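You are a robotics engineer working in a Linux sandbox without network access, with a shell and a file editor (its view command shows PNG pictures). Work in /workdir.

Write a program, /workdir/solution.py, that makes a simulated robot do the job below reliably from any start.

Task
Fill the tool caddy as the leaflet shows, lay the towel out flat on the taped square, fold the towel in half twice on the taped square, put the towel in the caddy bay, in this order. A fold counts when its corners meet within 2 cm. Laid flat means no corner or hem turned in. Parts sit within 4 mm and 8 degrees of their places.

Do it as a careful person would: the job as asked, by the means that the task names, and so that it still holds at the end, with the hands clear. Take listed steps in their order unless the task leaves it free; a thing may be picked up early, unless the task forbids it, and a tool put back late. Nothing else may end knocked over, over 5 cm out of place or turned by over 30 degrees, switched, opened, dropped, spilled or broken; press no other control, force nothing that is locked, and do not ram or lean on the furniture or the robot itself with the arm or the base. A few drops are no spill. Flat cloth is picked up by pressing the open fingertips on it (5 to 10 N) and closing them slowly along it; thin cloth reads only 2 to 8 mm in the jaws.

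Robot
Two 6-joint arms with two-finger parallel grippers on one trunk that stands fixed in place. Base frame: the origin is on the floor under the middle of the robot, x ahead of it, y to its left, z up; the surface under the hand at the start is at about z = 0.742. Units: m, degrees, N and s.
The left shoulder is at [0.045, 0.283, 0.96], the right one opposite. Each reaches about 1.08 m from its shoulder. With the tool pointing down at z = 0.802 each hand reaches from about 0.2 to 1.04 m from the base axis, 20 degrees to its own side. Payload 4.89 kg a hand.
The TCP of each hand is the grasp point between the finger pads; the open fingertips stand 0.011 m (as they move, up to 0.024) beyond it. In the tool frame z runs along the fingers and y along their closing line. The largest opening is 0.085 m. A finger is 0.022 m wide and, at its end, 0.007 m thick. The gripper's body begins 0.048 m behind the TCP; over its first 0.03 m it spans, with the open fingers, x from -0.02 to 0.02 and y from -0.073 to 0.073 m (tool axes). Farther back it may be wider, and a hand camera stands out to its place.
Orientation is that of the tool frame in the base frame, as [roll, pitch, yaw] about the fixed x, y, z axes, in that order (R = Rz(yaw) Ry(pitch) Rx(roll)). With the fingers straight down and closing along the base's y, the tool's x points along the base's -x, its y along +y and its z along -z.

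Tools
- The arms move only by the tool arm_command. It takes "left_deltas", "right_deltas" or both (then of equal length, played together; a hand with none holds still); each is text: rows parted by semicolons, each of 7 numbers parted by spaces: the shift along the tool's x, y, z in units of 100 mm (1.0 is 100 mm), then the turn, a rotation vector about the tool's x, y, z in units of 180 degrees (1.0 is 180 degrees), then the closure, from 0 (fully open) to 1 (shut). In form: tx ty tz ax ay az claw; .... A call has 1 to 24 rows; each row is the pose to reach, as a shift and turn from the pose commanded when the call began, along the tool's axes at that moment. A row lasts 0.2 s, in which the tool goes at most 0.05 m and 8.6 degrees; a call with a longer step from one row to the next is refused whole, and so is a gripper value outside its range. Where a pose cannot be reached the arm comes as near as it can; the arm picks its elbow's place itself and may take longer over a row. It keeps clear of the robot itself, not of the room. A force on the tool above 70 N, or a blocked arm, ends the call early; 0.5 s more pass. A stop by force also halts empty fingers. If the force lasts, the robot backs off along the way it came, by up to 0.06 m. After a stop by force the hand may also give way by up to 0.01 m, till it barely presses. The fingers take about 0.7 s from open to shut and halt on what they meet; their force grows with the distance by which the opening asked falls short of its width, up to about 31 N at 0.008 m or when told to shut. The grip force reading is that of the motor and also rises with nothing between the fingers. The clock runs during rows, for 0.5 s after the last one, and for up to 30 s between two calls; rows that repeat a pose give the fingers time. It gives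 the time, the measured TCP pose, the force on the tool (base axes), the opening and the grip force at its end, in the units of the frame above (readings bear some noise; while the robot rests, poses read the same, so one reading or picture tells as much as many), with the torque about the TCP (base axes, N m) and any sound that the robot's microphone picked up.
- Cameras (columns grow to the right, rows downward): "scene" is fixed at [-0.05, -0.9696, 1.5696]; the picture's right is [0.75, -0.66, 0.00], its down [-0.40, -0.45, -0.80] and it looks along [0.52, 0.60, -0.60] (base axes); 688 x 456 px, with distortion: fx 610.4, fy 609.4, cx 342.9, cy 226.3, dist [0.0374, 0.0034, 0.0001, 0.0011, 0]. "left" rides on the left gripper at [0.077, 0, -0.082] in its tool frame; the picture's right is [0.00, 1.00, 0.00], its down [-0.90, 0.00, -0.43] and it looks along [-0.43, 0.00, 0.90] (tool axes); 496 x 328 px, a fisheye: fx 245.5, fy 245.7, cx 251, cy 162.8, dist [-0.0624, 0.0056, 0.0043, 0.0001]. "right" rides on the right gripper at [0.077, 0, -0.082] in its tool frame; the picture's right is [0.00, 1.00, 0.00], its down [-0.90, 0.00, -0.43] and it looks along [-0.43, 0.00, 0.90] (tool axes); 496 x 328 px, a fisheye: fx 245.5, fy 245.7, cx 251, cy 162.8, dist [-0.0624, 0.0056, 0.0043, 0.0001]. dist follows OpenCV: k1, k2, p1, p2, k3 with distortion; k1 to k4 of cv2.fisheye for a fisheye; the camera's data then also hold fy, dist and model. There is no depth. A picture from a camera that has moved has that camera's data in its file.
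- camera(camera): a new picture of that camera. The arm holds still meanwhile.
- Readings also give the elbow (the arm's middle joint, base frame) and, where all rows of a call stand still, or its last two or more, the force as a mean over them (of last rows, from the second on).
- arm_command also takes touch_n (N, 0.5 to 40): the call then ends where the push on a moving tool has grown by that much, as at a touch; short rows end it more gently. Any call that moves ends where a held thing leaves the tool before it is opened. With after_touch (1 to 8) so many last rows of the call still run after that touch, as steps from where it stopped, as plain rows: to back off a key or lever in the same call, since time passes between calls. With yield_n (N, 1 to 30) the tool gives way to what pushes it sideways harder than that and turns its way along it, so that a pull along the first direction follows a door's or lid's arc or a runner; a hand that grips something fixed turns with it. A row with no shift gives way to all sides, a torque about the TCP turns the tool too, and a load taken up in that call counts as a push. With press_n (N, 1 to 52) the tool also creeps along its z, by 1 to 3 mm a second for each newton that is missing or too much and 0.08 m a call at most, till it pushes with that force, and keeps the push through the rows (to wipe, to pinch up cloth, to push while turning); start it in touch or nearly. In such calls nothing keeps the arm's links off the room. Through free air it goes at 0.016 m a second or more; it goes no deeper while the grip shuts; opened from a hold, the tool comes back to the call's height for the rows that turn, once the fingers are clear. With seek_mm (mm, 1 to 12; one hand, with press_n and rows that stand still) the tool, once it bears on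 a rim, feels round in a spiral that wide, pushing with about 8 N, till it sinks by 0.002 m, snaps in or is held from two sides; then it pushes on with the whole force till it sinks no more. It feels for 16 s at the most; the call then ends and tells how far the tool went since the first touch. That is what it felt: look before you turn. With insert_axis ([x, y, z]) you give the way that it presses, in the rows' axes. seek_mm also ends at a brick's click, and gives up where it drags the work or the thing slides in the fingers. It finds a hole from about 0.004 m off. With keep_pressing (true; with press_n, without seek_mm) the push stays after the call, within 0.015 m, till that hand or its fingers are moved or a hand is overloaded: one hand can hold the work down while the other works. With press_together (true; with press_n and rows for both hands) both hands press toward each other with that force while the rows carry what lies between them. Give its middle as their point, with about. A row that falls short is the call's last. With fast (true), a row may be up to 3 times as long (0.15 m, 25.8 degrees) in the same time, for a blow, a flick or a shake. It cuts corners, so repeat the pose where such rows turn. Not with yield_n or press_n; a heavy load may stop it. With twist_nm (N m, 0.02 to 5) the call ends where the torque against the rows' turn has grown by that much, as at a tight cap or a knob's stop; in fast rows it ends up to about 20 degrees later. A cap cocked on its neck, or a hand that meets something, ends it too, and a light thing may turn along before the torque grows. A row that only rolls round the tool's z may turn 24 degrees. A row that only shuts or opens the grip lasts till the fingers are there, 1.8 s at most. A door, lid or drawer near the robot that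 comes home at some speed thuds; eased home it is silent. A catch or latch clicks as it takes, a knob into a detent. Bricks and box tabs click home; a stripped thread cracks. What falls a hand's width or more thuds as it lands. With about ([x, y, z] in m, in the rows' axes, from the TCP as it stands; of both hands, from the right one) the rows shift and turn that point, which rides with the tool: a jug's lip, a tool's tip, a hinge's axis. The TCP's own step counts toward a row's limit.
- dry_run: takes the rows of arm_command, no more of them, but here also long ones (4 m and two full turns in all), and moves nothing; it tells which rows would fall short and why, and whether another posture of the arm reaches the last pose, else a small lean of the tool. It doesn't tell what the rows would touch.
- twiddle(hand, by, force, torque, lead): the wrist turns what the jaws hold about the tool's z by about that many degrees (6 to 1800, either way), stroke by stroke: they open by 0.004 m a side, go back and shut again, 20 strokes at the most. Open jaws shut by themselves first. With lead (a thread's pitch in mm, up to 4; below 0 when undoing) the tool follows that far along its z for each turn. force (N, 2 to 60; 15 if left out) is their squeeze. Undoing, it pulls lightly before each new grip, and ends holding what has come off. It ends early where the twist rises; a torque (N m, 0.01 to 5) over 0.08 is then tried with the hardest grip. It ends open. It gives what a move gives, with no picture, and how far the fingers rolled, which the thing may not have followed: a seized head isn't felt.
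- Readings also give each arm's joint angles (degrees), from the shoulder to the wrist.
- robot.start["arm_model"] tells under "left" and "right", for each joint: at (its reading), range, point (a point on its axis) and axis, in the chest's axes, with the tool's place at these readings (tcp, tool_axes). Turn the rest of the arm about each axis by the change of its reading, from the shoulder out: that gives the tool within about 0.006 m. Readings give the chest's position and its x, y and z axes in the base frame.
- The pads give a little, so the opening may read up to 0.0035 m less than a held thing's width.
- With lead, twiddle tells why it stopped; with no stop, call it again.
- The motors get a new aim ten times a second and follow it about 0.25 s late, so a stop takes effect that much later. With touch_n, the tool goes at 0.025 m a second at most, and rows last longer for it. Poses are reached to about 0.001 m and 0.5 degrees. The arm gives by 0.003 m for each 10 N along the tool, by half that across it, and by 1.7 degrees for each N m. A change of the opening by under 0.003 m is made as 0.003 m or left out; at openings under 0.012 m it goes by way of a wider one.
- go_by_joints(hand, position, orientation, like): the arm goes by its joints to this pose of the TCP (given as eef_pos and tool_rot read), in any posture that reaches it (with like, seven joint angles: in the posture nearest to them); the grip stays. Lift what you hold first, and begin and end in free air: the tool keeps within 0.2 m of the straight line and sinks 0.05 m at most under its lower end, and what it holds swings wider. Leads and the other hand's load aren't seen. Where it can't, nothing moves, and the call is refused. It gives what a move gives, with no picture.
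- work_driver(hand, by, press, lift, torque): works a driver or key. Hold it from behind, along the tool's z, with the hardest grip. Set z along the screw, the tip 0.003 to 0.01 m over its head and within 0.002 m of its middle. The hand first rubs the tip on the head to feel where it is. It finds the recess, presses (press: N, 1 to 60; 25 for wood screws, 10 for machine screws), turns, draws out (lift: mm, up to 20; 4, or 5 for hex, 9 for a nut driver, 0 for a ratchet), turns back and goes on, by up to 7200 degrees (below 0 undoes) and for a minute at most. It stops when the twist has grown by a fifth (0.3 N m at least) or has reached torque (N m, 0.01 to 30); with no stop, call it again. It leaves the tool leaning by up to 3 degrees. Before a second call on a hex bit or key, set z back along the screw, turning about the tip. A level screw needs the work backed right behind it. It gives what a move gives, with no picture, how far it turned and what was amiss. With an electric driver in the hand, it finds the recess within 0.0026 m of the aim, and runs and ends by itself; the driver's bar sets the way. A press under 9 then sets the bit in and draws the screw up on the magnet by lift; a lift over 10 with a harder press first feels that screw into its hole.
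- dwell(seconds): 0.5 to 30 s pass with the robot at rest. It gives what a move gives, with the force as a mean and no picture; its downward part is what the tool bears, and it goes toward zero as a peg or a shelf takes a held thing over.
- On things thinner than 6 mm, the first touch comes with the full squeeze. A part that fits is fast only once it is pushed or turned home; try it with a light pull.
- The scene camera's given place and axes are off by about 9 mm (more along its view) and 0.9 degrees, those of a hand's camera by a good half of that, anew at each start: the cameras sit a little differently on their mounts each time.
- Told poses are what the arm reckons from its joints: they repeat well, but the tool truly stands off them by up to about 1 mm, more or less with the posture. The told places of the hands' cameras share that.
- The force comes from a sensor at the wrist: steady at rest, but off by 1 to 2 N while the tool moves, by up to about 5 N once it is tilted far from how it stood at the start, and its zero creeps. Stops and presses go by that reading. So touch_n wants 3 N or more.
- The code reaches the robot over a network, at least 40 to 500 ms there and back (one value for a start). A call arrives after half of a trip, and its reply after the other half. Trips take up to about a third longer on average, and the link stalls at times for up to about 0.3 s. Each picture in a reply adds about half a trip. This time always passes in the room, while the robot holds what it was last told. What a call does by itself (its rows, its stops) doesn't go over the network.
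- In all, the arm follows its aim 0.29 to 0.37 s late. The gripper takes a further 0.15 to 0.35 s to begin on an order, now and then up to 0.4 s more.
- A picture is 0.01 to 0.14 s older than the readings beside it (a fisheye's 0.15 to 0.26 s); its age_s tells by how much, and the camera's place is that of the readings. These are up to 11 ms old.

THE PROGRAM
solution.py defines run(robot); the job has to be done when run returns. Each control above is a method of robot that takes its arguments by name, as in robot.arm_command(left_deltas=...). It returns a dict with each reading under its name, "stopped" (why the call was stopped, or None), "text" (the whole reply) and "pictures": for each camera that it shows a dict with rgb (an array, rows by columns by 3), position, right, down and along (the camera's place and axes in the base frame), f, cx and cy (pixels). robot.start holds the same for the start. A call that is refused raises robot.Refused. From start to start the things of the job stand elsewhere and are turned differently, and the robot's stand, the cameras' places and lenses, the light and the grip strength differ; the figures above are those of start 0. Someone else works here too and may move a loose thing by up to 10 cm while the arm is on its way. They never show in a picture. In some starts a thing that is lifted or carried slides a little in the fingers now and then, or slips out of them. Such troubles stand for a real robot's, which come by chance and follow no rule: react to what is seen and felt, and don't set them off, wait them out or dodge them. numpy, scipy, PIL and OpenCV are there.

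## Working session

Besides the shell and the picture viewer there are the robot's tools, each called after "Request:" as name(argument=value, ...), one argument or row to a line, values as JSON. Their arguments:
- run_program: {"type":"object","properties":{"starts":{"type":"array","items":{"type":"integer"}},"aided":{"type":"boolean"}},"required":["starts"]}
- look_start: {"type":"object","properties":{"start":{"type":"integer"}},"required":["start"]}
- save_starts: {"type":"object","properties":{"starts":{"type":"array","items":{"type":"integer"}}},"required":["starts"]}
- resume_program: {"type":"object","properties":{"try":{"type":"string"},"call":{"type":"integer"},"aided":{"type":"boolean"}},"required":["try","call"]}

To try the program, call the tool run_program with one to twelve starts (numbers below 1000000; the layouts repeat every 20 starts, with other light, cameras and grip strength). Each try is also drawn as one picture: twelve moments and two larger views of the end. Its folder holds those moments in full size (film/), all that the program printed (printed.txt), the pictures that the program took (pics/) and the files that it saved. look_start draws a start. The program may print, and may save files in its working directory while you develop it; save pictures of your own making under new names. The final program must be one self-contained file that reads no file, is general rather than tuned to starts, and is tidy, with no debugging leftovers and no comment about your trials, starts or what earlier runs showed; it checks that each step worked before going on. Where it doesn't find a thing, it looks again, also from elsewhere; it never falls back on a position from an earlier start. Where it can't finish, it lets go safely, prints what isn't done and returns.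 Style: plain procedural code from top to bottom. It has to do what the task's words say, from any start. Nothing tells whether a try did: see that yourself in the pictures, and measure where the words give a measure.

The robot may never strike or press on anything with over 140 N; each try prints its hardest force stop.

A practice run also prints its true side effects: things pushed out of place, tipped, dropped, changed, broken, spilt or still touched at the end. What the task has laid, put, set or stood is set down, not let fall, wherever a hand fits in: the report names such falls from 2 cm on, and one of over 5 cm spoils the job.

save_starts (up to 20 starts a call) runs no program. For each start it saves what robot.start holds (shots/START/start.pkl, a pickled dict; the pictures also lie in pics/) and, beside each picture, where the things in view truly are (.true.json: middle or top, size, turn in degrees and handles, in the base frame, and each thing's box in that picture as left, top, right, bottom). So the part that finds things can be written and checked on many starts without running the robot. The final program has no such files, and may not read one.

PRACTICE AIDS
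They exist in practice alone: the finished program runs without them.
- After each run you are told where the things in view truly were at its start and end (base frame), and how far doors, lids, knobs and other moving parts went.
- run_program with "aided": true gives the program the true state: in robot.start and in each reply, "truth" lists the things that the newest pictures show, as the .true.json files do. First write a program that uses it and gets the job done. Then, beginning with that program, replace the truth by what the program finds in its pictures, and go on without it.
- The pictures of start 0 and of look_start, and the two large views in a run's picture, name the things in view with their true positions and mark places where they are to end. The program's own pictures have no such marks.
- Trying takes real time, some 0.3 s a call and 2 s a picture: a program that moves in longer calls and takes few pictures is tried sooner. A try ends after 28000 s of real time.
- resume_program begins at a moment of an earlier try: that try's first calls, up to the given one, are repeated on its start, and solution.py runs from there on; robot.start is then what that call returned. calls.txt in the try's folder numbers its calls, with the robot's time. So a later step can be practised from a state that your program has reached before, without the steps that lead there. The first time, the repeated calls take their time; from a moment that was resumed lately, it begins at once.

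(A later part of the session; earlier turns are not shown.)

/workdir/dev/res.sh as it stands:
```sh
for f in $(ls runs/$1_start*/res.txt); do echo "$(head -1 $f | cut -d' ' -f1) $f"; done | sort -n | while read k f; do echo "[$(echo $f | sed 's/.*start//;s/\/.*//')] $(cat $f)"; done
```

Request:
run_program(
  starts=[160,162,164,166,167,169,171,173,174,175,177,178],
  aided=true,
)

```text
start 160: the program ran to its end; ended at 112 s after 63 calls; force stops 0; side effects: none; picture: runs/032_start160/film.png
truly, at the start (base frame, m): tool caddy middle [0.571, -0.225, 0.756], turned -93.0 degrees; agate mortar middle [0.483, -0.423, 0.761], turned -94.0 degrees; brass sieve middle [0.556, -0.428, 0.76], turned -94.0 degrees; agate pestle middle [0.614, -0.432, 0.783], turned -94.0 degrees; powder brush middle [0.664, -0.436, 0.797], turned -94.0 degrees; micro spatula middle [0.715, -0.439, 0.802], turned -94.0 degrees; towel middle [0.616, 0.096, 0.76], its own corners [[0.59, 0.02, 0.743], [0.549, 0.112, 0.743], [0.603, 0.226, 0.743], [0.725, 0.074, 0.743]], 30% lying open; taped square top [0.65, 0.16, 0.742], turned -90.0 degrees; caddy bay top [0.534, -0.223, 0.746], turned -93.0 degrees; white drying tray middle [0.596, -0.431, 0.754], turned -94.0 degrees; grinding kit leaflet middle [0.891, -0.361, 0.875], turned -95.0 degrees
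truly, at the end (base frame, m): tool caddy middle [0.571, -0.225, 0.756], turned -93.0 degrees; agate mortar middle [0.483, -0.423, 0.761], turned -94.0 degrees; brass sieve middle [0.556, -0.428, 0.76], turned -94.0 degrees; agate pestle middle [0.614, -0.432, 0.783], turned -94.0 degrees; powder brush middle [0.664, -0.436, 0.797], turned -94.0 degrees; micro spatula middle [0.715, -0.439, 0.802], turned -94.0 degrees; towel middle [0.671, 0.048, 0.757], its own corners [[0.543, -0.016, 0.743], [0.8, 0.098, 0.743], [0.801, 0.108, 0.75], [0.553, -0.005, 0.773]], 22% lying open; taped square top [0.65, 0.16, 0.742], turned -90.0 degrees; caddy bay top [0.534, -0.223, 0.746], turned -93.0 degrees

start 162: the program ran to its end; ended at 69 s after 41 calls; force stops 0; side effects: none; picture: runs/032_start162/film.png
truly, at the start (base frame, m): tool caddy middle [0.447, -0.068, 0.756], turned -161.0 degrees; agate mortar middle [0.327, -0.325, 0.761], turned -90.0 degrees; brass sieve middle [0.4, -0.325, 0.76], turned -90.0 degrees; agate pestle middle [0.458, -0.325, 0.783], turned -90.0 degrees; powder brush middle [0.509, -0.325, 0.797], turned -90.0 degrees; micro spatula middle [0.56, -0.325, 0.802], turned -90.0 degrees; towel middle [0.4, 0.183, 0.759], its own corners [[0.331, 0.112, 0.743], [0.33, 0.197, 0.762], [0.423, 0.341, 0.743], [0.489, 0.111, 0.764]], 33% lying open; taped square top [0.5, 0.26, 0.742], turned -90.0 degrees; caddy bay top [0.435, -0.034, 0.746], turned -161.0 degrees; grinding kit leaflet middle [0.755, -0.2, 0.875], turned -98.0 degrees; white drying tray middle [0.44, -0.325, 0.754], turned -90.0 degrees
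truly, at the end (base frame, m): tool caddy middle [0.447, -0.068, 0.756], turned -161.0 degrees; agate mortar middle [0.327, -0.325, 0.761], turned -90.0 degrees; brass sieve middle [0.4, -0.325, 0.76], turned -90.0 degrees; agate pestle middle [0.458, -0.325, 0.783], turned -90.0 degrees; powder brush middle [0.509, -0.325, 0.797], turned -90.0 degrees; micro spatula middle [0.56, -0.325, 0.802], turned -90.0 degrees; towel middle [0.526, 0.267, 0.745], its own corners [[0.351, 0.121, 0.743], [0.36, 0.402, 0.749], [0.663, 0.42, 0.743], [0.691, 0.134, 0.743]], 88% lying open; taped square top [0.5, 0.26, 0.742], turned -90.0 degrees; caddy bay top [0.435, -0.034, 0.746], turned -161.0 degrees; white drying tray middle [0.44, -0.325, 0.754], turned -90.0 degrees; grinding kit leaflet middle [0.755, -0.2, 0.875], turned -98.0 degrees

start 164: the program ran to its end; ended at 148 s after 70 calls; force stops 0; side effects: none; picture: runs/032_start164/film.png
truly, at the start (base frame, m): tool caddy middle [0.491, -0.206, 0.756], turned -103.0 degrees; agate mortar middle [0.377, -0.425, 0.761], turned -90.0 degrees; brass sieve middle [0.45, -0.425, 0.76], turned -90.0 degrees; agate pestle middle [0.508, -0.425, 0.783], turned -90.0 degrees; powder brush middle [0.559, -0.425, 0.797], turned -90.0 degrees; micro spatula middle [0.61, -0.425, 0.802], turned -90.0 degrees; towel middle [0.442, 0.036, 0.759], its own corners [[0.397, -0.03, 0.743], [0.421, 0.098, 0.753], [0.436, 0.19, 0.743], [0.553, -0.023, 0.743]], 32% lying open; taped square top [0.55, 0.16, 0.742], turned -90.0 degrees; caddy bay top [0.455, -0.198, 0.746], turned -103.0 degrees; grinding kit leaflet middle [0.807, -0.232, 0.875], turned -91.0 degrees; white drying tray middle [0.49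, -0.425, 0.754], turned -90.0 degrees
truly, at the end (base frame, m): tool caddy middle [0.491, -0.206, 0.756], turned -103.0 degrees; agate mortar middle [0.377, -0.425, 0.761], turned -90.0 degrees; brass sieve middle [0.45, -0.425, 0.76], turned -90.0 degrees; agate pestle middle [0.508, -0.425, 0.783], turned -90.0 degrees; powder brush middle [0.559, -0.425, 0.797], turned -90.0 degrees; micro spatula middle [0.61, -0.425, 0.802], turned -90.0 degrees; towel middle [0.544, 0.195, 0.745], its own corners [[0.384, 0.133, 0.745], [0.558, 0.363, 0.743], [0.575, 0.356, 0.75], [0.401, 0.119, 0.745]], 51% lying open; taped square top [0.55, 0.16, 0.742], turned -90.0 degrees; caddy bay top [0.455, -0.198, 0.746], turned -103.0 degrees

start 166: the program ran to its end; ended at 123 s after 64 calls; force stops 0; side effects: none; picture: runs/032_start166/film.png
truly, at the start (base frame, m): tool caddy middle [0.627, -0.119, 0.756], turned -92.0 degrees; agate mortar middle [0.485, -0.328, 0.761], turned -91.0 degrees; brass sieve middle [0.558, -0.329, 0.76], turned -91.0 degrees; agate pestle middle [0.616, -0.329, 0.783], turned -91.0 degrees; powder brush middle [0.667, -0.33, 0.797], turned -91.0 degrees; micro spatula middle [0.718, -0.33, 0.802], turned -91.0 degrees; towel middle [0.572, 0.261, 0.759], its own corners [[0.525, 0.195, 0.743], [0.511, 0.3, 0.743], [0.59, 0.402, 0.743], [0.658, 0.211, 0.743]], 32% lying open; taped square top [0.65, 0.26, 0.742], turned -90.0 degrees; caddy bay top [0.591, -0.117, 0.746], turned -92.0 degrees; white drying tray middle [0.598, -0.329, 0.754], turned -91.0 degrees; grinding kit leaflet middle [0.914, -0.254, 0.875], turned -93.0 degrees
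truly, at the end (base frame, m): tool caddy middle [0.627, -0.119, 0.756], turned -92.0 degrees; agate mortar middle [0.485, -0.328, 0.761], turned -91.0 degrees; brass sieve middle [0.558, -0.329, 0.76], turned -91.0 degrees; agate pestle middle [0.616, -0.329, 0.783], turned -91.0 degrees; powder brush middle [0.667, -0.33, 0.797], turned -91.0 degrees; micro spatula middle [0.718, -0.33, 0.802], turned -91.0 degrees; towel middle [0.685, 0.16, 0.751], its own corners [[0.534, 0.065, 0.743], [0.791, 0.208, 0.743], [0.856, 0.205, 0.743], [0.632, 0.036, 0.743]], 34% lying open; taped square top [0.65, 0.26, 0.742], turned -90.0 degrees; caddy bay top [0.591, -0.117, 0.746], turned -92.0 degrees

start 167: the program ran to its end; ended at 75 s after 41 calls; force stops 0; side effects: none; picture: runs/032_start167/film.png
truly, at the start (base frame, m): tool caddy middle [0.609, -0.26, 0.756], turned -100.0 degrees; agate mortar middle [0.486, -0.478, 0.761], turned -88.0 degrees; brass sieve middle [0.559, -0.476, 0.76], turned -88.0 degrees; agate pestle middle [0.617, -0.473, 0.783], turned -88.0 degrees; powder brush middle [0.668, -0.471, 0.797], turned -88.0 degrees; micro spatula middle [0.719, -0.469, 0.802], turned -88.0 degrees; towel middle [0.59, 0.035, 0.759], its own corners [[0.546, -0.03, 0.743], [0.525, 0.072, 0.756], [0.586, 0.193, 0.744], [0.682, -0.026, 0.743]], 32% lying open; taped square top [0.65, 0.11, 0.742], turned -90.0 degrees; caddy bay top [0.573, -0.254, 0.746], turned -100.0 degrees; white drying tray middle [0.599, -0.474, 0.754], turned -88.0 degrees; grinding kit leaflet middle [0.918, -0.372, 0.875], turned -95.0 degrees
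truly, at the end (base frame, m): tool caddy middle [0.609, -0.26, 0.756], turned -100.0 degrees; agate mortar middle [0.486, -0.478, 0.761], turned -88.0 degrees; brass sieve middle [0.559, -0.476, 0.76], turned -88.0 degrees; agate pestle middle [0.617, -0.473, 0.783], turned -88.0 degrees; powder brush middle [0.668, -0.471, 0.797], turned -88.0 degrees; micro spatula middle [0.719, -0.469, 0.802], turned -88.0 degrees; towel middle [0.698, 0.086, 0.749], its own corners [[0.633, -0.016, 0.743], [0.595, 0.155, 0.748], [0.819, 0.272, 0.743], [0.82, -0.016, 0.745]], 65% lying open; taped square top [0.65, 0.11, 0.742], turned -90.0 degrees; caddy bay top [0.573, -0.254, 0.746], turned -100.0 degrees; white drying tray middle [0.599, -0.474, 0.754], turned -88.0 degrees

start 169: the program ran to its end; ended at 105 s after 63 calls; force stops 0; side effects: none; picture: runs/032_start169/film.png
truly, at the start (base frame, m): tool caddy middle [0.519, -0.186, 0.756], turned -90.0 degrees; agate mortar middle [0.377, -0.375, 0.761], turned -90.0 degrees; brass sieve middle [0.45, -0.375, 0.76], turned -90.0 degrees; agate pestle middle [0.508, -0.375, 0.783], turned -90.0 degrees; powder brush middle [0.559, -0.375, 0.797], turned -90.0 degrees; micro spatula middle [0.61, -0.375, 0.802], turned -90.0 degrees; towel middle [0.508, 0.109, 0.759], its own corners [[0.457, 0.018, 0.743], [0.424, 0.132, 0.746], [0.51, 0.276, 0.743], [0.615, 0.039, 0.743]], 35% lying open; taped square top [0.55, 0.21, 0.742], turned -90.0 degrees; caddy bay top [0.482, -0.186, 0.746], turned -90.0 degrees; white drying tray middle [0.49, -0.375, 0.754], turned -90.0 degrees; grinding kit leaflet middle [0.831, -0.22, 0.875], turned -77.0 degrees
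truly, at the end (base frame, m): tool caddy middle [0.519, -0.186, 0.756], turned -90.0 degrees; agate mortar middle [0.377, -0.375, 0.761], turned -90.0 degrees; brass sieve middle [0.45, -0.375, 0.76], turned -90.0 degrees; agate pestle middle [0.508, -0.375, 0.783], turned -90.0 degrees; powder brush middle [0.559, -0.375, 0.797], turned -90.0 degrees; micro spatula middle [0.61, -0.375, 0.802], turned -90.0 degrees; towel middle [0.582, 0.071, 0.758], its own corners [[0.433, 0.058, 0.743], [0.654, 0.149, 0.743], [0.738, 0.124, 0.743], [0.527, -0.06, 0.746]], 34% lying open; taped square top [0.55, 0.21, 0.742], turned -90.0 degrees; caddy bay top [0.482, -0.186, 0.746], turned -90.0 degrees

start 171: the program ran to its end; ended at 70 s after 38 calls; force stops 0; side effects: none; picture: runs/032_start171/film.png
truly, at the start (base frame, m): tool caddy middle [0.515, -0.129, 0.756], turned -91.0 degrees; agate mortar middle [0.427, -0.325, 0.761], turned -90.0 degrees; brass sieve middle [0.5, -0.325, 0.76], turned -90.0 degrees; agate pestle middle [0.558, -0.325, 0.783], turned -90.0 degrees; powder brush middle [0.609, -0.325, 0.797], turned -90.0 degrees; micro spatula middle [0.66, -0.325, 0.802], turned -90.0 degrees; towel middle [0.481, 0.194, 0.756], its own corners [[0.422, 0.122, 0.743], [0.408, 0.22, 0.743], [0.466, 0.35, 0.743], [0.635, 0.174, 0.744]], 37% lying open; taped square top [0.6, 0.26, 0.742], turned -90.0 degrees; caddy bay top [0.479, -0.128, 0.746], turned -91.0 degrees; white drying tray middle [0.54, -0.325, 0.754], turned -90.0 degrees; grinding kit leaflet middle [0.865, -0.227, 0.875], turned -89.0 degrees
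truly, at the end (base frame, m): tool caddy middle [0.515, -0.129, 0.756], turned -91.0 degrees; agate mortar middle [0.427, -0.325, 0.761], turned -90.0 degrees; brass sieve middle [0.5, -0.325, 0.76], turned -90.0 degrees; agate pestle middle [0.558, -0.325, 0.783], turned -90.0 degrees; powder brush middle [0.609, -0.325, 0.797], turned -90.0 degrees; micro spatula middle [0.66, -0.325, 0.802], turned -90.0 degrees; towel middle [0.595, 0.262, 0.747], its own corners [[0.469, 0.132, 0.743], [0.426, 0.395, 0.743], [0.742, 0.418, 0.743], [0.759, 0.135, 0.743]], 81% lying open; taped square top [0.6, 0.26, 0.742], turned -90.0 degrees; caddy bay top [0.479, -0.128, 0.746], turned -91.0 degrees; white drying tray middle [0.54, -0.325, 0.754], turned -90.0 degrees

start 173: the program ran to its end; ended at 107 s after 66 calls; force stops 0; side effects: none; picture: runs/032_start173/film.png
truly, at the start (base frame, m): tool caddy middle [0.474, -0.273, 0.756], turned -83.0 degrees; agate mortar middle [0.377, -0.475, 0.761], turned -90.0 degrees; brass sieve middle [0.45, -0.475, 0.76], turned -90.0 degrees; agate pestle middle [0.508, -0.475, 0.783], turned -90.0 degrees; powder brush middle [0.559, -0.475, 0.797], turned -90.0 degrees; micro spatula middle [0.61, -0.475, 0.802], turned -90.0 degrees; towel middle [0.453, 0.022, 0.758], its own corners [[0.393, -0.031, 0.743], [0.412, 0.093, 0.767], [0.476, 0.177, 0.743], [0.557, -0.067, 0.743]], 34% lying open; taped square top [0.55, 0.11, 0.742], turned -90.0 degrees; caddy bay top [0.437, -0.277, 0.746], turned -83.0 degrees; grinding kit leaflet middle [0.802, -0.349, 0.875], turned -94.0 degrees; white drying tray middle [0.49, -0.475, 0.754], turned -90.0 degrees
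truly, at the end (base frame, m): tool caddy middle [0.474, -0.273, 0.756], turned -83.0 degrees; agate mortar middle [0.377, -0.475, 0.761], turned -90.0 degrees; brass sieve middle [0.45, -0.475, 0.76], turned -90.0 degrees; agate pestle middle [0.508, -0.475, 0.783], turned -90.0 degrees; powder brush middle [0.559, -0.475, 0.797], turned -90.0 degrees; micro spatula middle [0.61, -0.475, 0.802], turned -90.0 degrees; towel middle [0.612, -0.016, 0.753], its own corners [[0.447, -0.046, 0.743], [0.669, 0.066, 0.743], [0.757, 0.044, 0.743], [0.531, -0.124, 0.75]], 30% lying open; taped square top [0.55, 0.11, 0.742], turned -90.0 degrees; caddy bay top [0.437, -0.277, 0.746], turned -83.0 degrees

start 174: the program ran to its end; ended at 189 s after 96 calls; force stops 0; side effects: none; picture: runs/032_start174/film.png
truly, at the start (base frame, m): tool caddy middle [0.587, -0.17, 0.756], turned -87.0 degrees; agate mortar middle [0.475, -0.381, 0.761], turned -86.0 degrees; brass sieve middle [0.548, -0.375, 0.76], turned -86.0 degrees; agate pestle middle [0.606, -0.371, 0.783], turned -86.0 degrees; powder brush middle [0.656, -0.367, 0.797], turned -86.0 degrees; micro spatula middle [0.707, -0.363, 0.802], turned -86.0 degrees; towel middle [0.594, 0.152, 0.758], its own corners [[0.543, 0.095, 0.743], [0.514, 0.178, 0.744], [0.6, 0.307, 0.743], [0.693, 0.071, 0.743]], 32% lying open; taped square top [0.65, 0.21, 0.742], turned -90.0 degrees; caddy bay top [0.55, -0.172, 0.746], turned -87.0 degrees; white drying tray middle [0.588, -0.372, 0.754], turned -86.0 degrees; grinding kit leaflet middle [0.915, -0.261, 0.875], turned -79.0 degrees
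truly, at the end (base frame, m): tool caddy middle [0.587, -0.17, 0.756], turned -87.0 degrees; agate mortar middle [0.475, -0.381, 0.761], turned -86.0 degrees; brass sieve middle [0.548, -0.375, 0.76], turned -86.0 degrees; agate pestle middle [0.606, -0.371, 0.783], turned -86.0 degrees; powder brush middle [0.656, -0.367, 0.797], turned -86.0 degrees; micro spatula middle [0.707, -0.363, 0.802], turned -86.0 degrees; towel middle [0.626, 0.198, 0.748], its own corners [[0.531, 0.255, 0.757], [0.537, 0.265, 0.748], [0.526, 0.25, 0.743], [0.543, 0.228, 0.745]], 26% lying open; taped square top [0.65, 0.21, 0.742], turned -90.0 degrees; caddy bay top [0.55, -0.172, 0.746], turned -87.0 degrees; white drying tray middle [0.588, -0.372, 0.754], turned -86.0 degrees

start 175: the program ran to its end; ended at 119 s after 68 calls; force stops 0; side effects: none; picture: runs/032_start175/film.png
truly, at the start (base frame, m): tool caddy middle [0.485, -0.072, 0.756], turned -90.0 degrees; agate mortar middle [0.38, -0.279, 0.761], turned -85.0 degrees; brass sieve middle [0.453, -0.273, 0.76], turned -85.0 degrees; agate pestle middle [0.51, -0.268, 0.783], turned -85.0 degrees; powder brush middle [0.561, -0.263, 0.797], turned -85.0 degrees; micro spatula middle [0.612, -0.258, 0.802], turned -85.0 degrees; towel middle [0.524, 0.289, 0.759], its own corners [[0.472, 0.219, 0.743], [0.514, 0.358, 0.744], [0.54, 0.443, 0.743], [0.606, 0.214, 0.743]], 30% lying open; taped square top [0.55, 0.31, 0.742], turned -90.0 degrees; caddy bay top [0.448, -0.072, 0.746], turned -90.0 degrees; grinding kit leaflet middle [0.797, -0.072, 0.875], turned -83.0 degrees; white drying tray middle [0.492, -0.269, 0.754], turned -85.0 degrees
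truly, at the end (base frame, m): tool caddy middle [0.485, -0.072, 0.756], turned -90.0 degrees; agate mortar middle [0.38, -0.279, 0.761], turned -85.0 degrees; brass sieve middle [0.453, -0.273, 0.76], turned -85.0 degrees; agate pestle middle [0.51, -0.268, 0.783], turned -85.0 degrees; powder brush middle [0.561, -0.263, 0.797], turned -85.0 degrees; micro spatula middle [0.612, -0.258, 0.802], turned -85.0 degrees; towel middle [0.598, 0.191, 0.755], its own corners [[0.453, 0.111, 0.743], [0.664, 0.269, 0.743], [0.729, 0.269, 0.746], [0.532, 0.072, 0.743]], 28% lying open; taped square top [0.55, 0.31, 0.742], turned -90.0 degrees; caddy bay top [0.448, -0.072, 0.746], turned -90.0 degrees; grinding kit leaflet middle [0.797, -0.072, 0.875], turned -83.0 degrees

start 177: the program ran to its end; ended at 108 s after 66 calls; force stops 0; side effects: none; picture: runs/032_start177/film.png
truly, at the start (base frame, m): tool caddy middle [0.656, -0.13, 0.756], turned -86.0 degrees; agate mortar middle [0.527, -0.325, 0.761], turned -90.0 degrees; brass sieve middle [0.6, -0.325, 0.76], turned -90.0 degrees; agate pestle middle [0.658, -0.325, 0.783], turned -90.0 degrees; powder brush middle [0.709, -0.325, 0.797], turned -90.0 degrees; micro spatula middle [0.76, -0.325, 0.802], turned -90.0 degrees; towel middle [0.584, 0.196, 0.758], its own corners [[0.53, 0.137, 0.743], [0.538, 0.246, 0.762], [0.601, 0.358, 0.743], [0.66, 0.127, 0.743]], 32% lying open; taped square top [0.7, 0.26, 0.742], turned -90.0 degrees; caddy bay top [0.62, -0.132, 0.746], turned -86.0 degrees; white drying tray middle [0.64, -0.325, 0.754], turned -90.0 degrees
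truly, at the end (base frame, m): tool caddy middle [0.656, -0.13, 0.756], turned -86.0 degrees; agate mortar middle [0.527, -0.325, 0.761], turned -90.0 degrees; brass sieve middle [0.6, -0.325, 0.76], turned -90.0 degrees; agate pestle middle [0.658, -0.325, 0.783], turned -90.0 degrees; powder brush middle [0.709, -0.325, 0.797], turned -90.0 degrees; micro spatula middle [0.76, -0.325, 0.802], turned -90.0 degrees; towel middle [0.698, 0.097, 0.758], its own corners [[0.559, 0.052, 0.743], [0.776, 0.19, 0.743], [0.834, 0.142, 0.743], [0.64, -0.018, 0.783]], 27% lying open; taped square top [0.7, 0.26, 0.742], turned -90.0 degrees; caddy bay top [0.62, -0.132, 0.746], turned -86.0 degrees

start 178: the program ran to its end; ended at 229 s after 102 calls; force stops 0; side effects: none; picture: runs/032_start178/film.png
truly, at the start (base frame, m): tool caddy middle [0.602, -0.076, 0.756], turned -89.0 degrees; agate mortar middle [0.48, -0.279, 0.761], turned -91.0 degrees; brass sieve middle [0.553, -0.28, 0.76], turned -91.0 degrees; agate pestle middle [0.611, -0.281, 0.783], turned -91.0 degrees; powder brush middle [0.662, -0.281, 0.797], turned -91.0 degrees; micro spatula middle [0.713, -0.282, 0.802], turned -91.0 degrees; towel middle [0.532, 0.276, 0.758], its own corners [[0.473, 0.215, 0.743], [0.475, 0.334, 0.756], [0.536, 0.431, 0.743], [0.63, 0.196, 0.743]], 33% lying open; taped square top [0.65, 0.31, 0.742], turned -90.0 degrees; caddy bay top [0.566, -0.077, 0.746], turned -89.0 degrees; white drying tray middle [0.593, -0.28, 0.754], turned -91.0 degrees
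truly, at the end (base frame, m): tool caddy middle [0.602, -0.076, 0.756], turned -89.0 degrees; agate mortar middle [0.48, -0.279, 0.761], turned -91.0 degrees; brass sieve middle [0.553, -0.28, 0.76], turned -91.0 degrees; agate pestle middle [0.611, -0.281, 0.783], turned -91.0 degrees; powder brush middle [0.662, -0.281, 0.797], turned -91.0 degrees; micro spatula middle [0.713, -0.282, 0.802], turned -91.0 degrees; towel middle [0.685, 0.215, 0.75], its own corners [[0.574, 0.261, 0.743], [0.651, 0.376, 0.761], [0.612, 0.18, 0.752], [0.717, 0.163, 0.748]], 35% lying open; taped square top [0.65, 0.31, 0.742], turned -90.0 degrees; caddy bay top [0.566, -0.077, 0.746], turned -89.0 degrees; white drying tray middle [0.593, -0.28, 0.754], turned -91.0 degrees; grinding kit leaflet middle [0.928, -0.083, 0.875], turned -99.0 degrees
```

```bash
cd /workdir; bash dev/res.sh 032 | grep -v "there\|back" | cut -c1-150; python3 dev/show2.py 0.23 6 260 '032*:flat:-1' '032*:once:-1'  '032*:twice:-1'
```

```text
[166] 0 far under 0.035
lay 01:290 12:353 23:278 03:352 z[1,1,1,2] open 0.97 top 11 [22,4,1]
  grab [23,27]
  hang1  0[69,-152,33] 1[21,121,29] 2[54,140,354] 3[69,-128,368] l[49,104,357] r[50,-100,356]
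  NOT OK
FAILED Unfinished('an arm was stopped on its way')
[167] 1 far under 0.035
lay 01:175 12:252 23:288 03:187 z[1,6,1,3] open 0.65 top 30 [86,-32,3]
[178] 2 near under 0.035
lay 01:289 12:348 23:286 03:350 z[2,1,1,1] open 0.94 top 15 [22,-7,1]
  grab [27,23]
  hang1  0[-37,127,352] 1[70,-127,351] 2[50,-145,27] 3[-46,128,36] l[52,-105,356] r[-31,96,358]
  NOT OK
  ONCE [15,5,-5] [26,0,-3] 01:288 12:16 23:293 03:26 z[1,1,6,4] open 0.53 top 15
  grab -1 [23,48] 191
  hang2  0[52,-97,293] 1[53,-87,31] 2[23,95,1] 3[59,113,157] l[50,-65,294] r[49,66,293]
  twice  0[118,72,1] 1[0,0,19] 2[118,161,10] 3[30,221,6] 
  SPREAD 223 top 0.773
[177] 3 far flip 0.035
lay 01:289 12:346 23:293 03:349 z[1,1,4,1] open 0.97 top 12 [18,-6,2]
  grab [47,25]
  hang1  0[67,-170,43] 1[30,113,27] 2[58,144,356] 3[66,-135,376] l[52,110,356] r[53,-107,357]
  NOT OK
FAILED Unfinished('an arm was stopped on its way')
[160] 4 far flip 0.035
lay 01:289 12:351 23:286 03:345 z[1,1,1,2] open 0.95 top 15 [21,6,1]
  grab [36,32]
  hang1  0[49,-148,28] 1[50,135,29] 2[55,144,357] 3[58,-141,355] l[49,108,357] r[49,-108,356]
  NOT OK
FAILED Unfinished('an arm was stopped on its way')
[164] 5 near flip 0.035
lay 01:285 12:354 23:292 03:348 z[1,1,1,2] open 0.98 top 10 [22,-6,1]
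  grab [24,36]
  hang1  0[-39,130,358] 1[69,-131,358] 2[62,-147,31] 3[-27,130,32] l[51,-102,358] r[-27,97,357]
  NOT OK
  ONCE [18,5,-7] [22,-1,0] 01:288 12:19 23:294 03:22 z[3,1,8,3] open 0.51 top 21
FAILED Unfinished('an arm was stopped on its way')
[162] 6 far under 0.05
lay 01:281 12:303 23:287 03:340 z[1,7,1,1] open 0.88 top 27 [37,-12,2]
[169] 7 far under 0.05
lay 01:289 12:350 23:286 03:354 z[1,1,1,1] open 0.97 top 15 [26,-2,1]
  grab [28,36]
  hang1  0[60,-147,29] 1[19,124,29] 2[72,135,352] 3[77,-127,359] l[50,93,356] r[51,-91,357]
  NOT OK
FAILED Unfinished('an arm was stopped on its way')
[174] 8 near under 0.05
lay 01:290 12:341 23:286 03:354 z[4,1,1,1] open 0.96 top 15 [26,-3,2]
  grab [57,36]
  hang1  0[-7,129,355] 1[75,-117,352] 2[80,-148,31] 3[-26,125,27] l[47,-92,356] r[-15,86,356]
  NOT OK
  ONCE [14,14,-5] [23,-2,-1] 01:278 12:20 23:294 03:23 z[2,1,6,3] open 0.51 top 16
  grab -1 [40,48] 185
  hang2  0[57,-92,299] 1[39,-87,33] 2[33,-77,25] 3[49,-61,293] l[49,-64,294] r[49,64,294]
  twice  0[10,7,15] 1[0,0,6] 2[16,9,1] 3[10,36,3] 
  SPREAD 37 top 0.775
[173] 9 far flip 0.05
lay 01:284 12:353 23:291 03:355 z[1,1,1,1] open 0.98 top 10 [23,-8,1]
  grab [29,23]
  hang1  0[44,-147,28] 1[53,131,26] 2[74,136,354] 3[74,-132,356] l[51,97,357] r[50,-95,357]
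  NOT OK
FAILED Unfinished('an arm was stopped on its way')
[175] 10 far flip 0.05
lay 01:284 12:348 23:289 03:354 z[1,1,1,1] open 0.95 top 15 [21,-7,1]
  grab [31,47]
  hang1  0[77,-137,28] 1[-3,119,31] 2[41,135,354] 3[82,-110,364] l[25,91,358] r[50,-88,356]
  NOT OK
FAILED Unfinished('an arm was stopped on its way')
[171] 11 near flip 0.05
lay 01:266 12:316 23:283 03:290 z[1,1,1,1] open 0.81 top 33 [21,-9,1]
```

```bash
cd /workdir; for s in 166 178 160 164 169 173; do echo "== $s"; grep -v "pic\|^##" runs/032_start$s/log.txt | grep "reach\|meet\|left the" | cut -c1-420 | head -3; done; grep -v "pic\|^##" runs/032_start173/log.txt | sed -n '14,28p' | cut -c1-250
```

```text
== 166
 52  112.1  287 under              l [0.7882,0.1936,1.1227] F[-0.3,0.2,-0.7] gap 0.0023 g27 | r [0.6125,0.0908,1.1219] F[0.2,0.0,0.2] gap 0.0023 g27  ['right hand out of reach, approached as far as the arm can: row 19 (row 19: joint 6 at its end (1 is at the shoulder); short by 0.003 m and 7.0 degrees)']
 55  114.0  299 under              l [0.7843,0.1996,1.1077] F[0.2,0.0,-0.5] gap 0.0023 g26 | r [0.6119,0.0907,1.1192] F[0.5,0.4,-0.1] gap 0.0023 g27  ['right hand out of reach, approached as far as the arm can: row 1 (row 1: joint 6 at its end (1 is at the shoulder); short by 0.015 m and 4.0 degrees)']
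 59  116.7  314 under              l [0.7549,0.2263,1.0652] F[0.0,0.2,-0.2] gap 0.0023 g27 | r [0.5947,0.103,1.089] F[-0.2,0.5,-0.1] gap 0.0023 g27  ['right hand out of reach, approached as far as the arm can: row 3 (row 3: joint 6 at its end (1 is at the shoulder); short by 0.02 m and 1.0 degrees)']
== 178
 56  130.7  335 under              l [0.6511,0.4836,1.1221] F[-0.4,-0.4,-0.1] gap 0.0027 g5 | r [0.5166,0.3067,1.1237] F[0.0,-1.5,-0.3] gap 0.0023 g22  ['right hand out of reach, approached as far as the arm can: row 17 (row 17: joint 6 at its end (1 is at the shoulder); short by 0.027 m and 8.0 degrees)']
 59  133.5  349 under              l [0.6556,0.4797,1.1118] F[0.0,0.2,0.6] gap 0.0027 g5 | r [0.516,0.3072,1.1235] F[0.1,-1.5,0.0] gap 0.0023 g22  ['right hand out of reach, approached as far as the arm can: row 1 (row 1: joint 6 at its end (1 is at the shoulder); short by 0.024 m and 8.0 degrees)']
 64  143.8  381 under              l [0.6808,0.4421,0.791] F[0.1,-0.4,0.6] gap 0.0027 g5 | r [0.5422,0.2698,0.8035] F[0.2,0.4,0.3] gap 0.0023 g22  ['right hand out of reach, approached as far as the arm can: row 5 (row 5: joint 6 at its end (1 is at the shoulder); short by 0.014 m and 1.0 degrees)']
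== 160
 54  105.9  282 under              l [0.7844,0.1086,1.0902] F[0.6,0.5,0.0] gap 0.0028 g4 | r [0.5988,-0.0053,1.0986] F[0.4,0.4,0.1] gap 0.0028 g6  ['right hand out of reach, approached as far as the arm can: row 2 (row 2: joint 6 at its end (1 is at the shoulder); short by 0.01 m and 1.0 degrees)']
 58  107.8  295 under              l [0.7675,0.1305,1.0628] F[0.4,0.6,0.2] gap 0.0028 g4 | r [0.5912,0.0046,1.0838] F[0.6,-0.3,0.2] gap 0.0028 g6  ['right hand out of reach, approached as far as the arm can: row 2 (row 2: joint 6 at its end (1 is at the shoulder); short by 0.021 m and 1.0 degrees)']
 63  112.1  308 park_right         r [0.6059,-0.0186,1.0817] F[0.3,0.2,0.4] gap 0.0508 g0  ['right hand out of reach, approached as far as the arm can: row 2 (row 2: joint 6 at its end (1 is at the shoulder); short by 0.002 m and 5.0 degrees)']
== 164
 50  109.8  291 under              l [0.5485,0.33,1.1243] F[-0.4,-0.1,0.1] gap 0.0024 g36 | r [0.415,0.1629,1.1231] F[0.3,0.3,-0.1] gap 0.0024 g36  ['right hand out of reach, approached as far as the arm can: row 16 (row 16: joint 6 at its end (1 is at the shoulder); short by 0.023 m and 7.0 degrees)']
 53  111.9  304 under              l [0.5528,0.3262,1.1131] F[-0.2,-0.2,0.1] gap 0.0024 g36 | r [0.4145,0.1636,1.1218] F[-0.5,0.6,-0.5] gap 0.0024 g36  ['right hand out of reach, approached as far as the arm can: row 1 (row 1: joint 6 at its end (1 is at the shoulder); short by 0.023 m and 7.0 degrees)']
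 70  148.0  379 hover              l [0.5831,0.3404,0.8518] F[0.2,-0.3,0.7] gap 0.0520 g0 | r [0.6722,0.2688,0.9018] F[-0.3,-0.5,0.2] gap 0.0524 g0  ['right hand out of reach, approached as far as the arm can: row 19 (row 19: the arm would meet the other arm; short by 0.014 m and 6.0 degrees)']
== 169
 51   98.2  242 under              l [0.679,0.1384,1.122] F[-0.7,-0.7,-0.4] gap 0.0028 g6 | r [0.5203,0.0447,1.1231] F[-0.4,0.1,-0.1] gap 0.0028 g6  ['right hand out of reach, approached as far as the arm can: row 19 (row 19: joint 6 at its end (1 is at the shoulder); short by 0.003 m and 8.0 degrees)']
 54   99.6  250 under              l [0.6755,0.1446,1.1075] F[-0.6,0.2,0.0] gap 0.0028 g6 | r [0.5202,0.0448,1.121] F[-0.3,0.3,-0.1] gap 0.0028 g6  ['right hand out of reach, approached as far as the arm can: row 1 (row 1: joint 6 at its end (1 is at the shoulder); short by 0.016 m and 4.0 degrees)']
 58  101.3  260 under              l [0.6679,0.1544,1.0928] F[-0.7,-0.4,-0.2] gap 0.0028 g6 | r [0.5167,0.0485,1.1138] F[-0.2,0.1,0.0] gap 0.0028 g6  ['right hand out of reach, approached as far as the arm can: row 1 (row 1: joint 6 at its end (1 is at the shoulder); short by 0.011 m and 1.0 degrees)']
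== 173
 57  102.1  260 under              l [0.6745,0.0528,1.0913] F[-0.7,-0.6,-0.1] gap 0.0029 g6 | r [0.5119,-0.0509,1.1074] F[1.0,0.1,-0.1] gap 0.0023 g39  ['right hand out of reach, approached as far as the arm can: row 2 (row 2: joint 6 at its end (1 is at the shoulder); short by 0.018 m and 1.0 degrees)']
 61  103.2  267 under              l [0.6663,0.0633,1.0774] F[-0.2,-0.4,0.2] gap 0.0029 g7 | r [0.5088,-0.0464,1.1001] F[0.6,0.2,0.0] gap 0.0023 g38  ['right hand out of reach, approached as far as the arm can: row 1 (row 1: joint 6 at its end (1 is at the shoulder); short by 0.011 m and 1.0 degrees)']
 66  106.8  279 park_right         r [0.5206,-0.0693,1.098] F[0.3,0.4,-0.1] gap 0.0505 g0  ['right hand out of reach, approached as far as the arm can: row 2 (row 2: joint 6 at its end (1 is at the shoulder); short by 0.002 m and 7.0 degrees)']
 21   28.3   47 press_evenly       l [0.5126,0.1452,0.7635] F[-1.7,-0.3,6.6] T[-0.12,0.02,-0.02] R[-178.9,-0.2,153.5] gap 0.0496 g1 | r [0.5602,-0.0158,0.7636] F[0.2,0.6,6.6] T[-0.02,0.11,0.02] R[-178.8,0.0,73.0] gap 0.0496 g1 {'press_n': 7} 
 22   29.6   51 press_evenly       l [0.5126,0.1452,0.7635] F[-1.5,0.1,6.6] T[-0.17,0.04,-0.02] R[-178.9,-0.2,153.5] gap 0.0496 g2 | r [0.5604,-0.0157,0.7638] F[0.0,-1.7,8.4] T[-0.13,-0.22,-0.01] R[-178.1,0.1,72.8] gap 0.0496 g2 {'press_n': 7} 
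 23   30.8   55 press_evenly       l [0.5125,0.1451,0.7635] F[-0.5,0.5,7.1] T[-0.08,-0.01,-0.01] R[-178.8,0.0,153.5] gap 0.0496 g1 | r [0.5607,-0.016,0.7638] F[0.4,0.9,6.1] T[-0.08,-0.14,-0.02] R[-177.9,0.0,72.8] gap 0.0496 g1 {'press_n': 7} 
 24   32.0   59 press_evenly       l [0.5125,0.1451,0.7635] F[-0.1,0.5,7.4] T[-0.08,0.04,0.0] R[-178.8,0.0,153.5] gap 0.0496 g1 | r [0.5605,-0.0158,0.7635] F[-0.1,0.7,6.2] T[-0.06,-0.16,0.0] R[-178.6,0.2,72.8] gap 0.0496 g0 {'press_n': 7} 
 25   33.3   63 press_evenly       l [0.5124,0.1451,0.7635] F[-0.3,0.6,7.3] T[-0.08,0.03,-0.02] R[-178.8,0.0,153.5] gap 0.0496 g2 | r [0.5598,-0.0153,0.7638] F[-0.2,0.0,7.7] T[0.07,0.19,0.01] R[-179.8,0.1,72.8] gap 0.0496 g2 {'press_n': 7} 
 26   35.7   71 pinch              l [0.5043,0.1278,0.7667] F[0.5,0.9,6.7] T[-0.02,0.06,0.0] R[-178.7,0.1,153.5] gap 0.0119 g0 | r [0.5421,-0.0096,0.7672] F[1.3,-0.1,5.8] T[0.05,0.07,-0.01] R[179.9,0.2,72.8] gap 0.0119 g0 {'press_n': 7} 
 27   41.6   92 pinch              l [0.5041,0.1278,0.7672] F[-0.4,0.1,5.7] T[-0.03,0.05,0.0] R[-178.8,0.1,153.5] gap 0.0035 g6 | r [0.5421,-0.0095,0.7673] F[-0.3,-0.3,7.9] T[0.01,0.08,0.01] R[179.8,0.0,72.7] gap 0.0032 g5 {'press_n': 7} 
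 28   42.6   97 pinch              l [0.5041,0.1278,0.7672] F[-0.1,0.5,4.8] T[-0.06,0.0,0.0] R[-178.8,0.1,153.5] gap 0.0035 g5 | r [0.542,-0.0095,0.7673] F[0.2,0.3,5.9] T[-0.03,0.07,0.01] R[179.8,0.0,72.7] gap 0.0032 g4 {'press_n': 7} 
 29   43.7  100 pinch              l [0.5039,0.1277,0.7672] F[0.5,1.1,8.1] T[-0.02,0.03,-0.01] R[-178.9,0.2,153.6] gap 0.0035 g5 | r [0.5421,-0.0095,0.7673] F[-0.3,-0.3,7.9] T[0.01,0.09,0.01] R[179.8,0.0,72.7] gap 0.0032 g4 {'press_n': 7} 
 30   45.5  109 spread             l [0.5032,0.1277,0.8333] F[0.0,0.2,-0.6] gap 0.0023 g39 | r [0.5406,-0.0104,0.832] F[-0.1,0.3,-0.5] gap 0.0023 g39  
 31   48.3  123 spread             l [0.4206,0.2158,1.1263] F[-0.3,-0.1,-0.1] gap 0.0023 g39 | r [0.4213,0.0464,1.1265] F[-0.2,0.2,-0.1] gap 0.0023 g39  
 32   50.8  132 spread             l [0.4207,0.2295,1.1261] F[-0.1,-2.6,-0.2] gap 0.0023 g39 | r [0.4201,0.0322,1.126] F[-0.4,2.9,0.1] gap 0.0023 g39 {'touch_n': 3} ["stopped in row 10 (right hand): the force on the tool changed by as much as was ask
 33   55.1  151 spread             l [0.6767,0.2278,0.7914] F[-0.1,-0.2,0.3] gap 0.0023 g39 | r [0.6776,0.0332,0.7912] F[-0.5,0.3,0.5] gap 0.0023 g39  
 34   56.5  156 let_go_of_edge     l [0.7014,0.2283,0.7885] F[-0.3,-0.1,-0.1] gap 0.0496 g0 | r [0.7017,0.0334,0.7885] F[-0.5,0.0,0.1] gap 0.0505 g0  
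 35   57.6  157 let_go_of_edge     l [0.7012,0.2283,0.8359] F[-0.8,0.0,-0.2] gap 0.0496 g0 | r [0.7017,0.0333,0.8363] F[-0.3,0.1,-0.5] gap 0.0505 g0  
```

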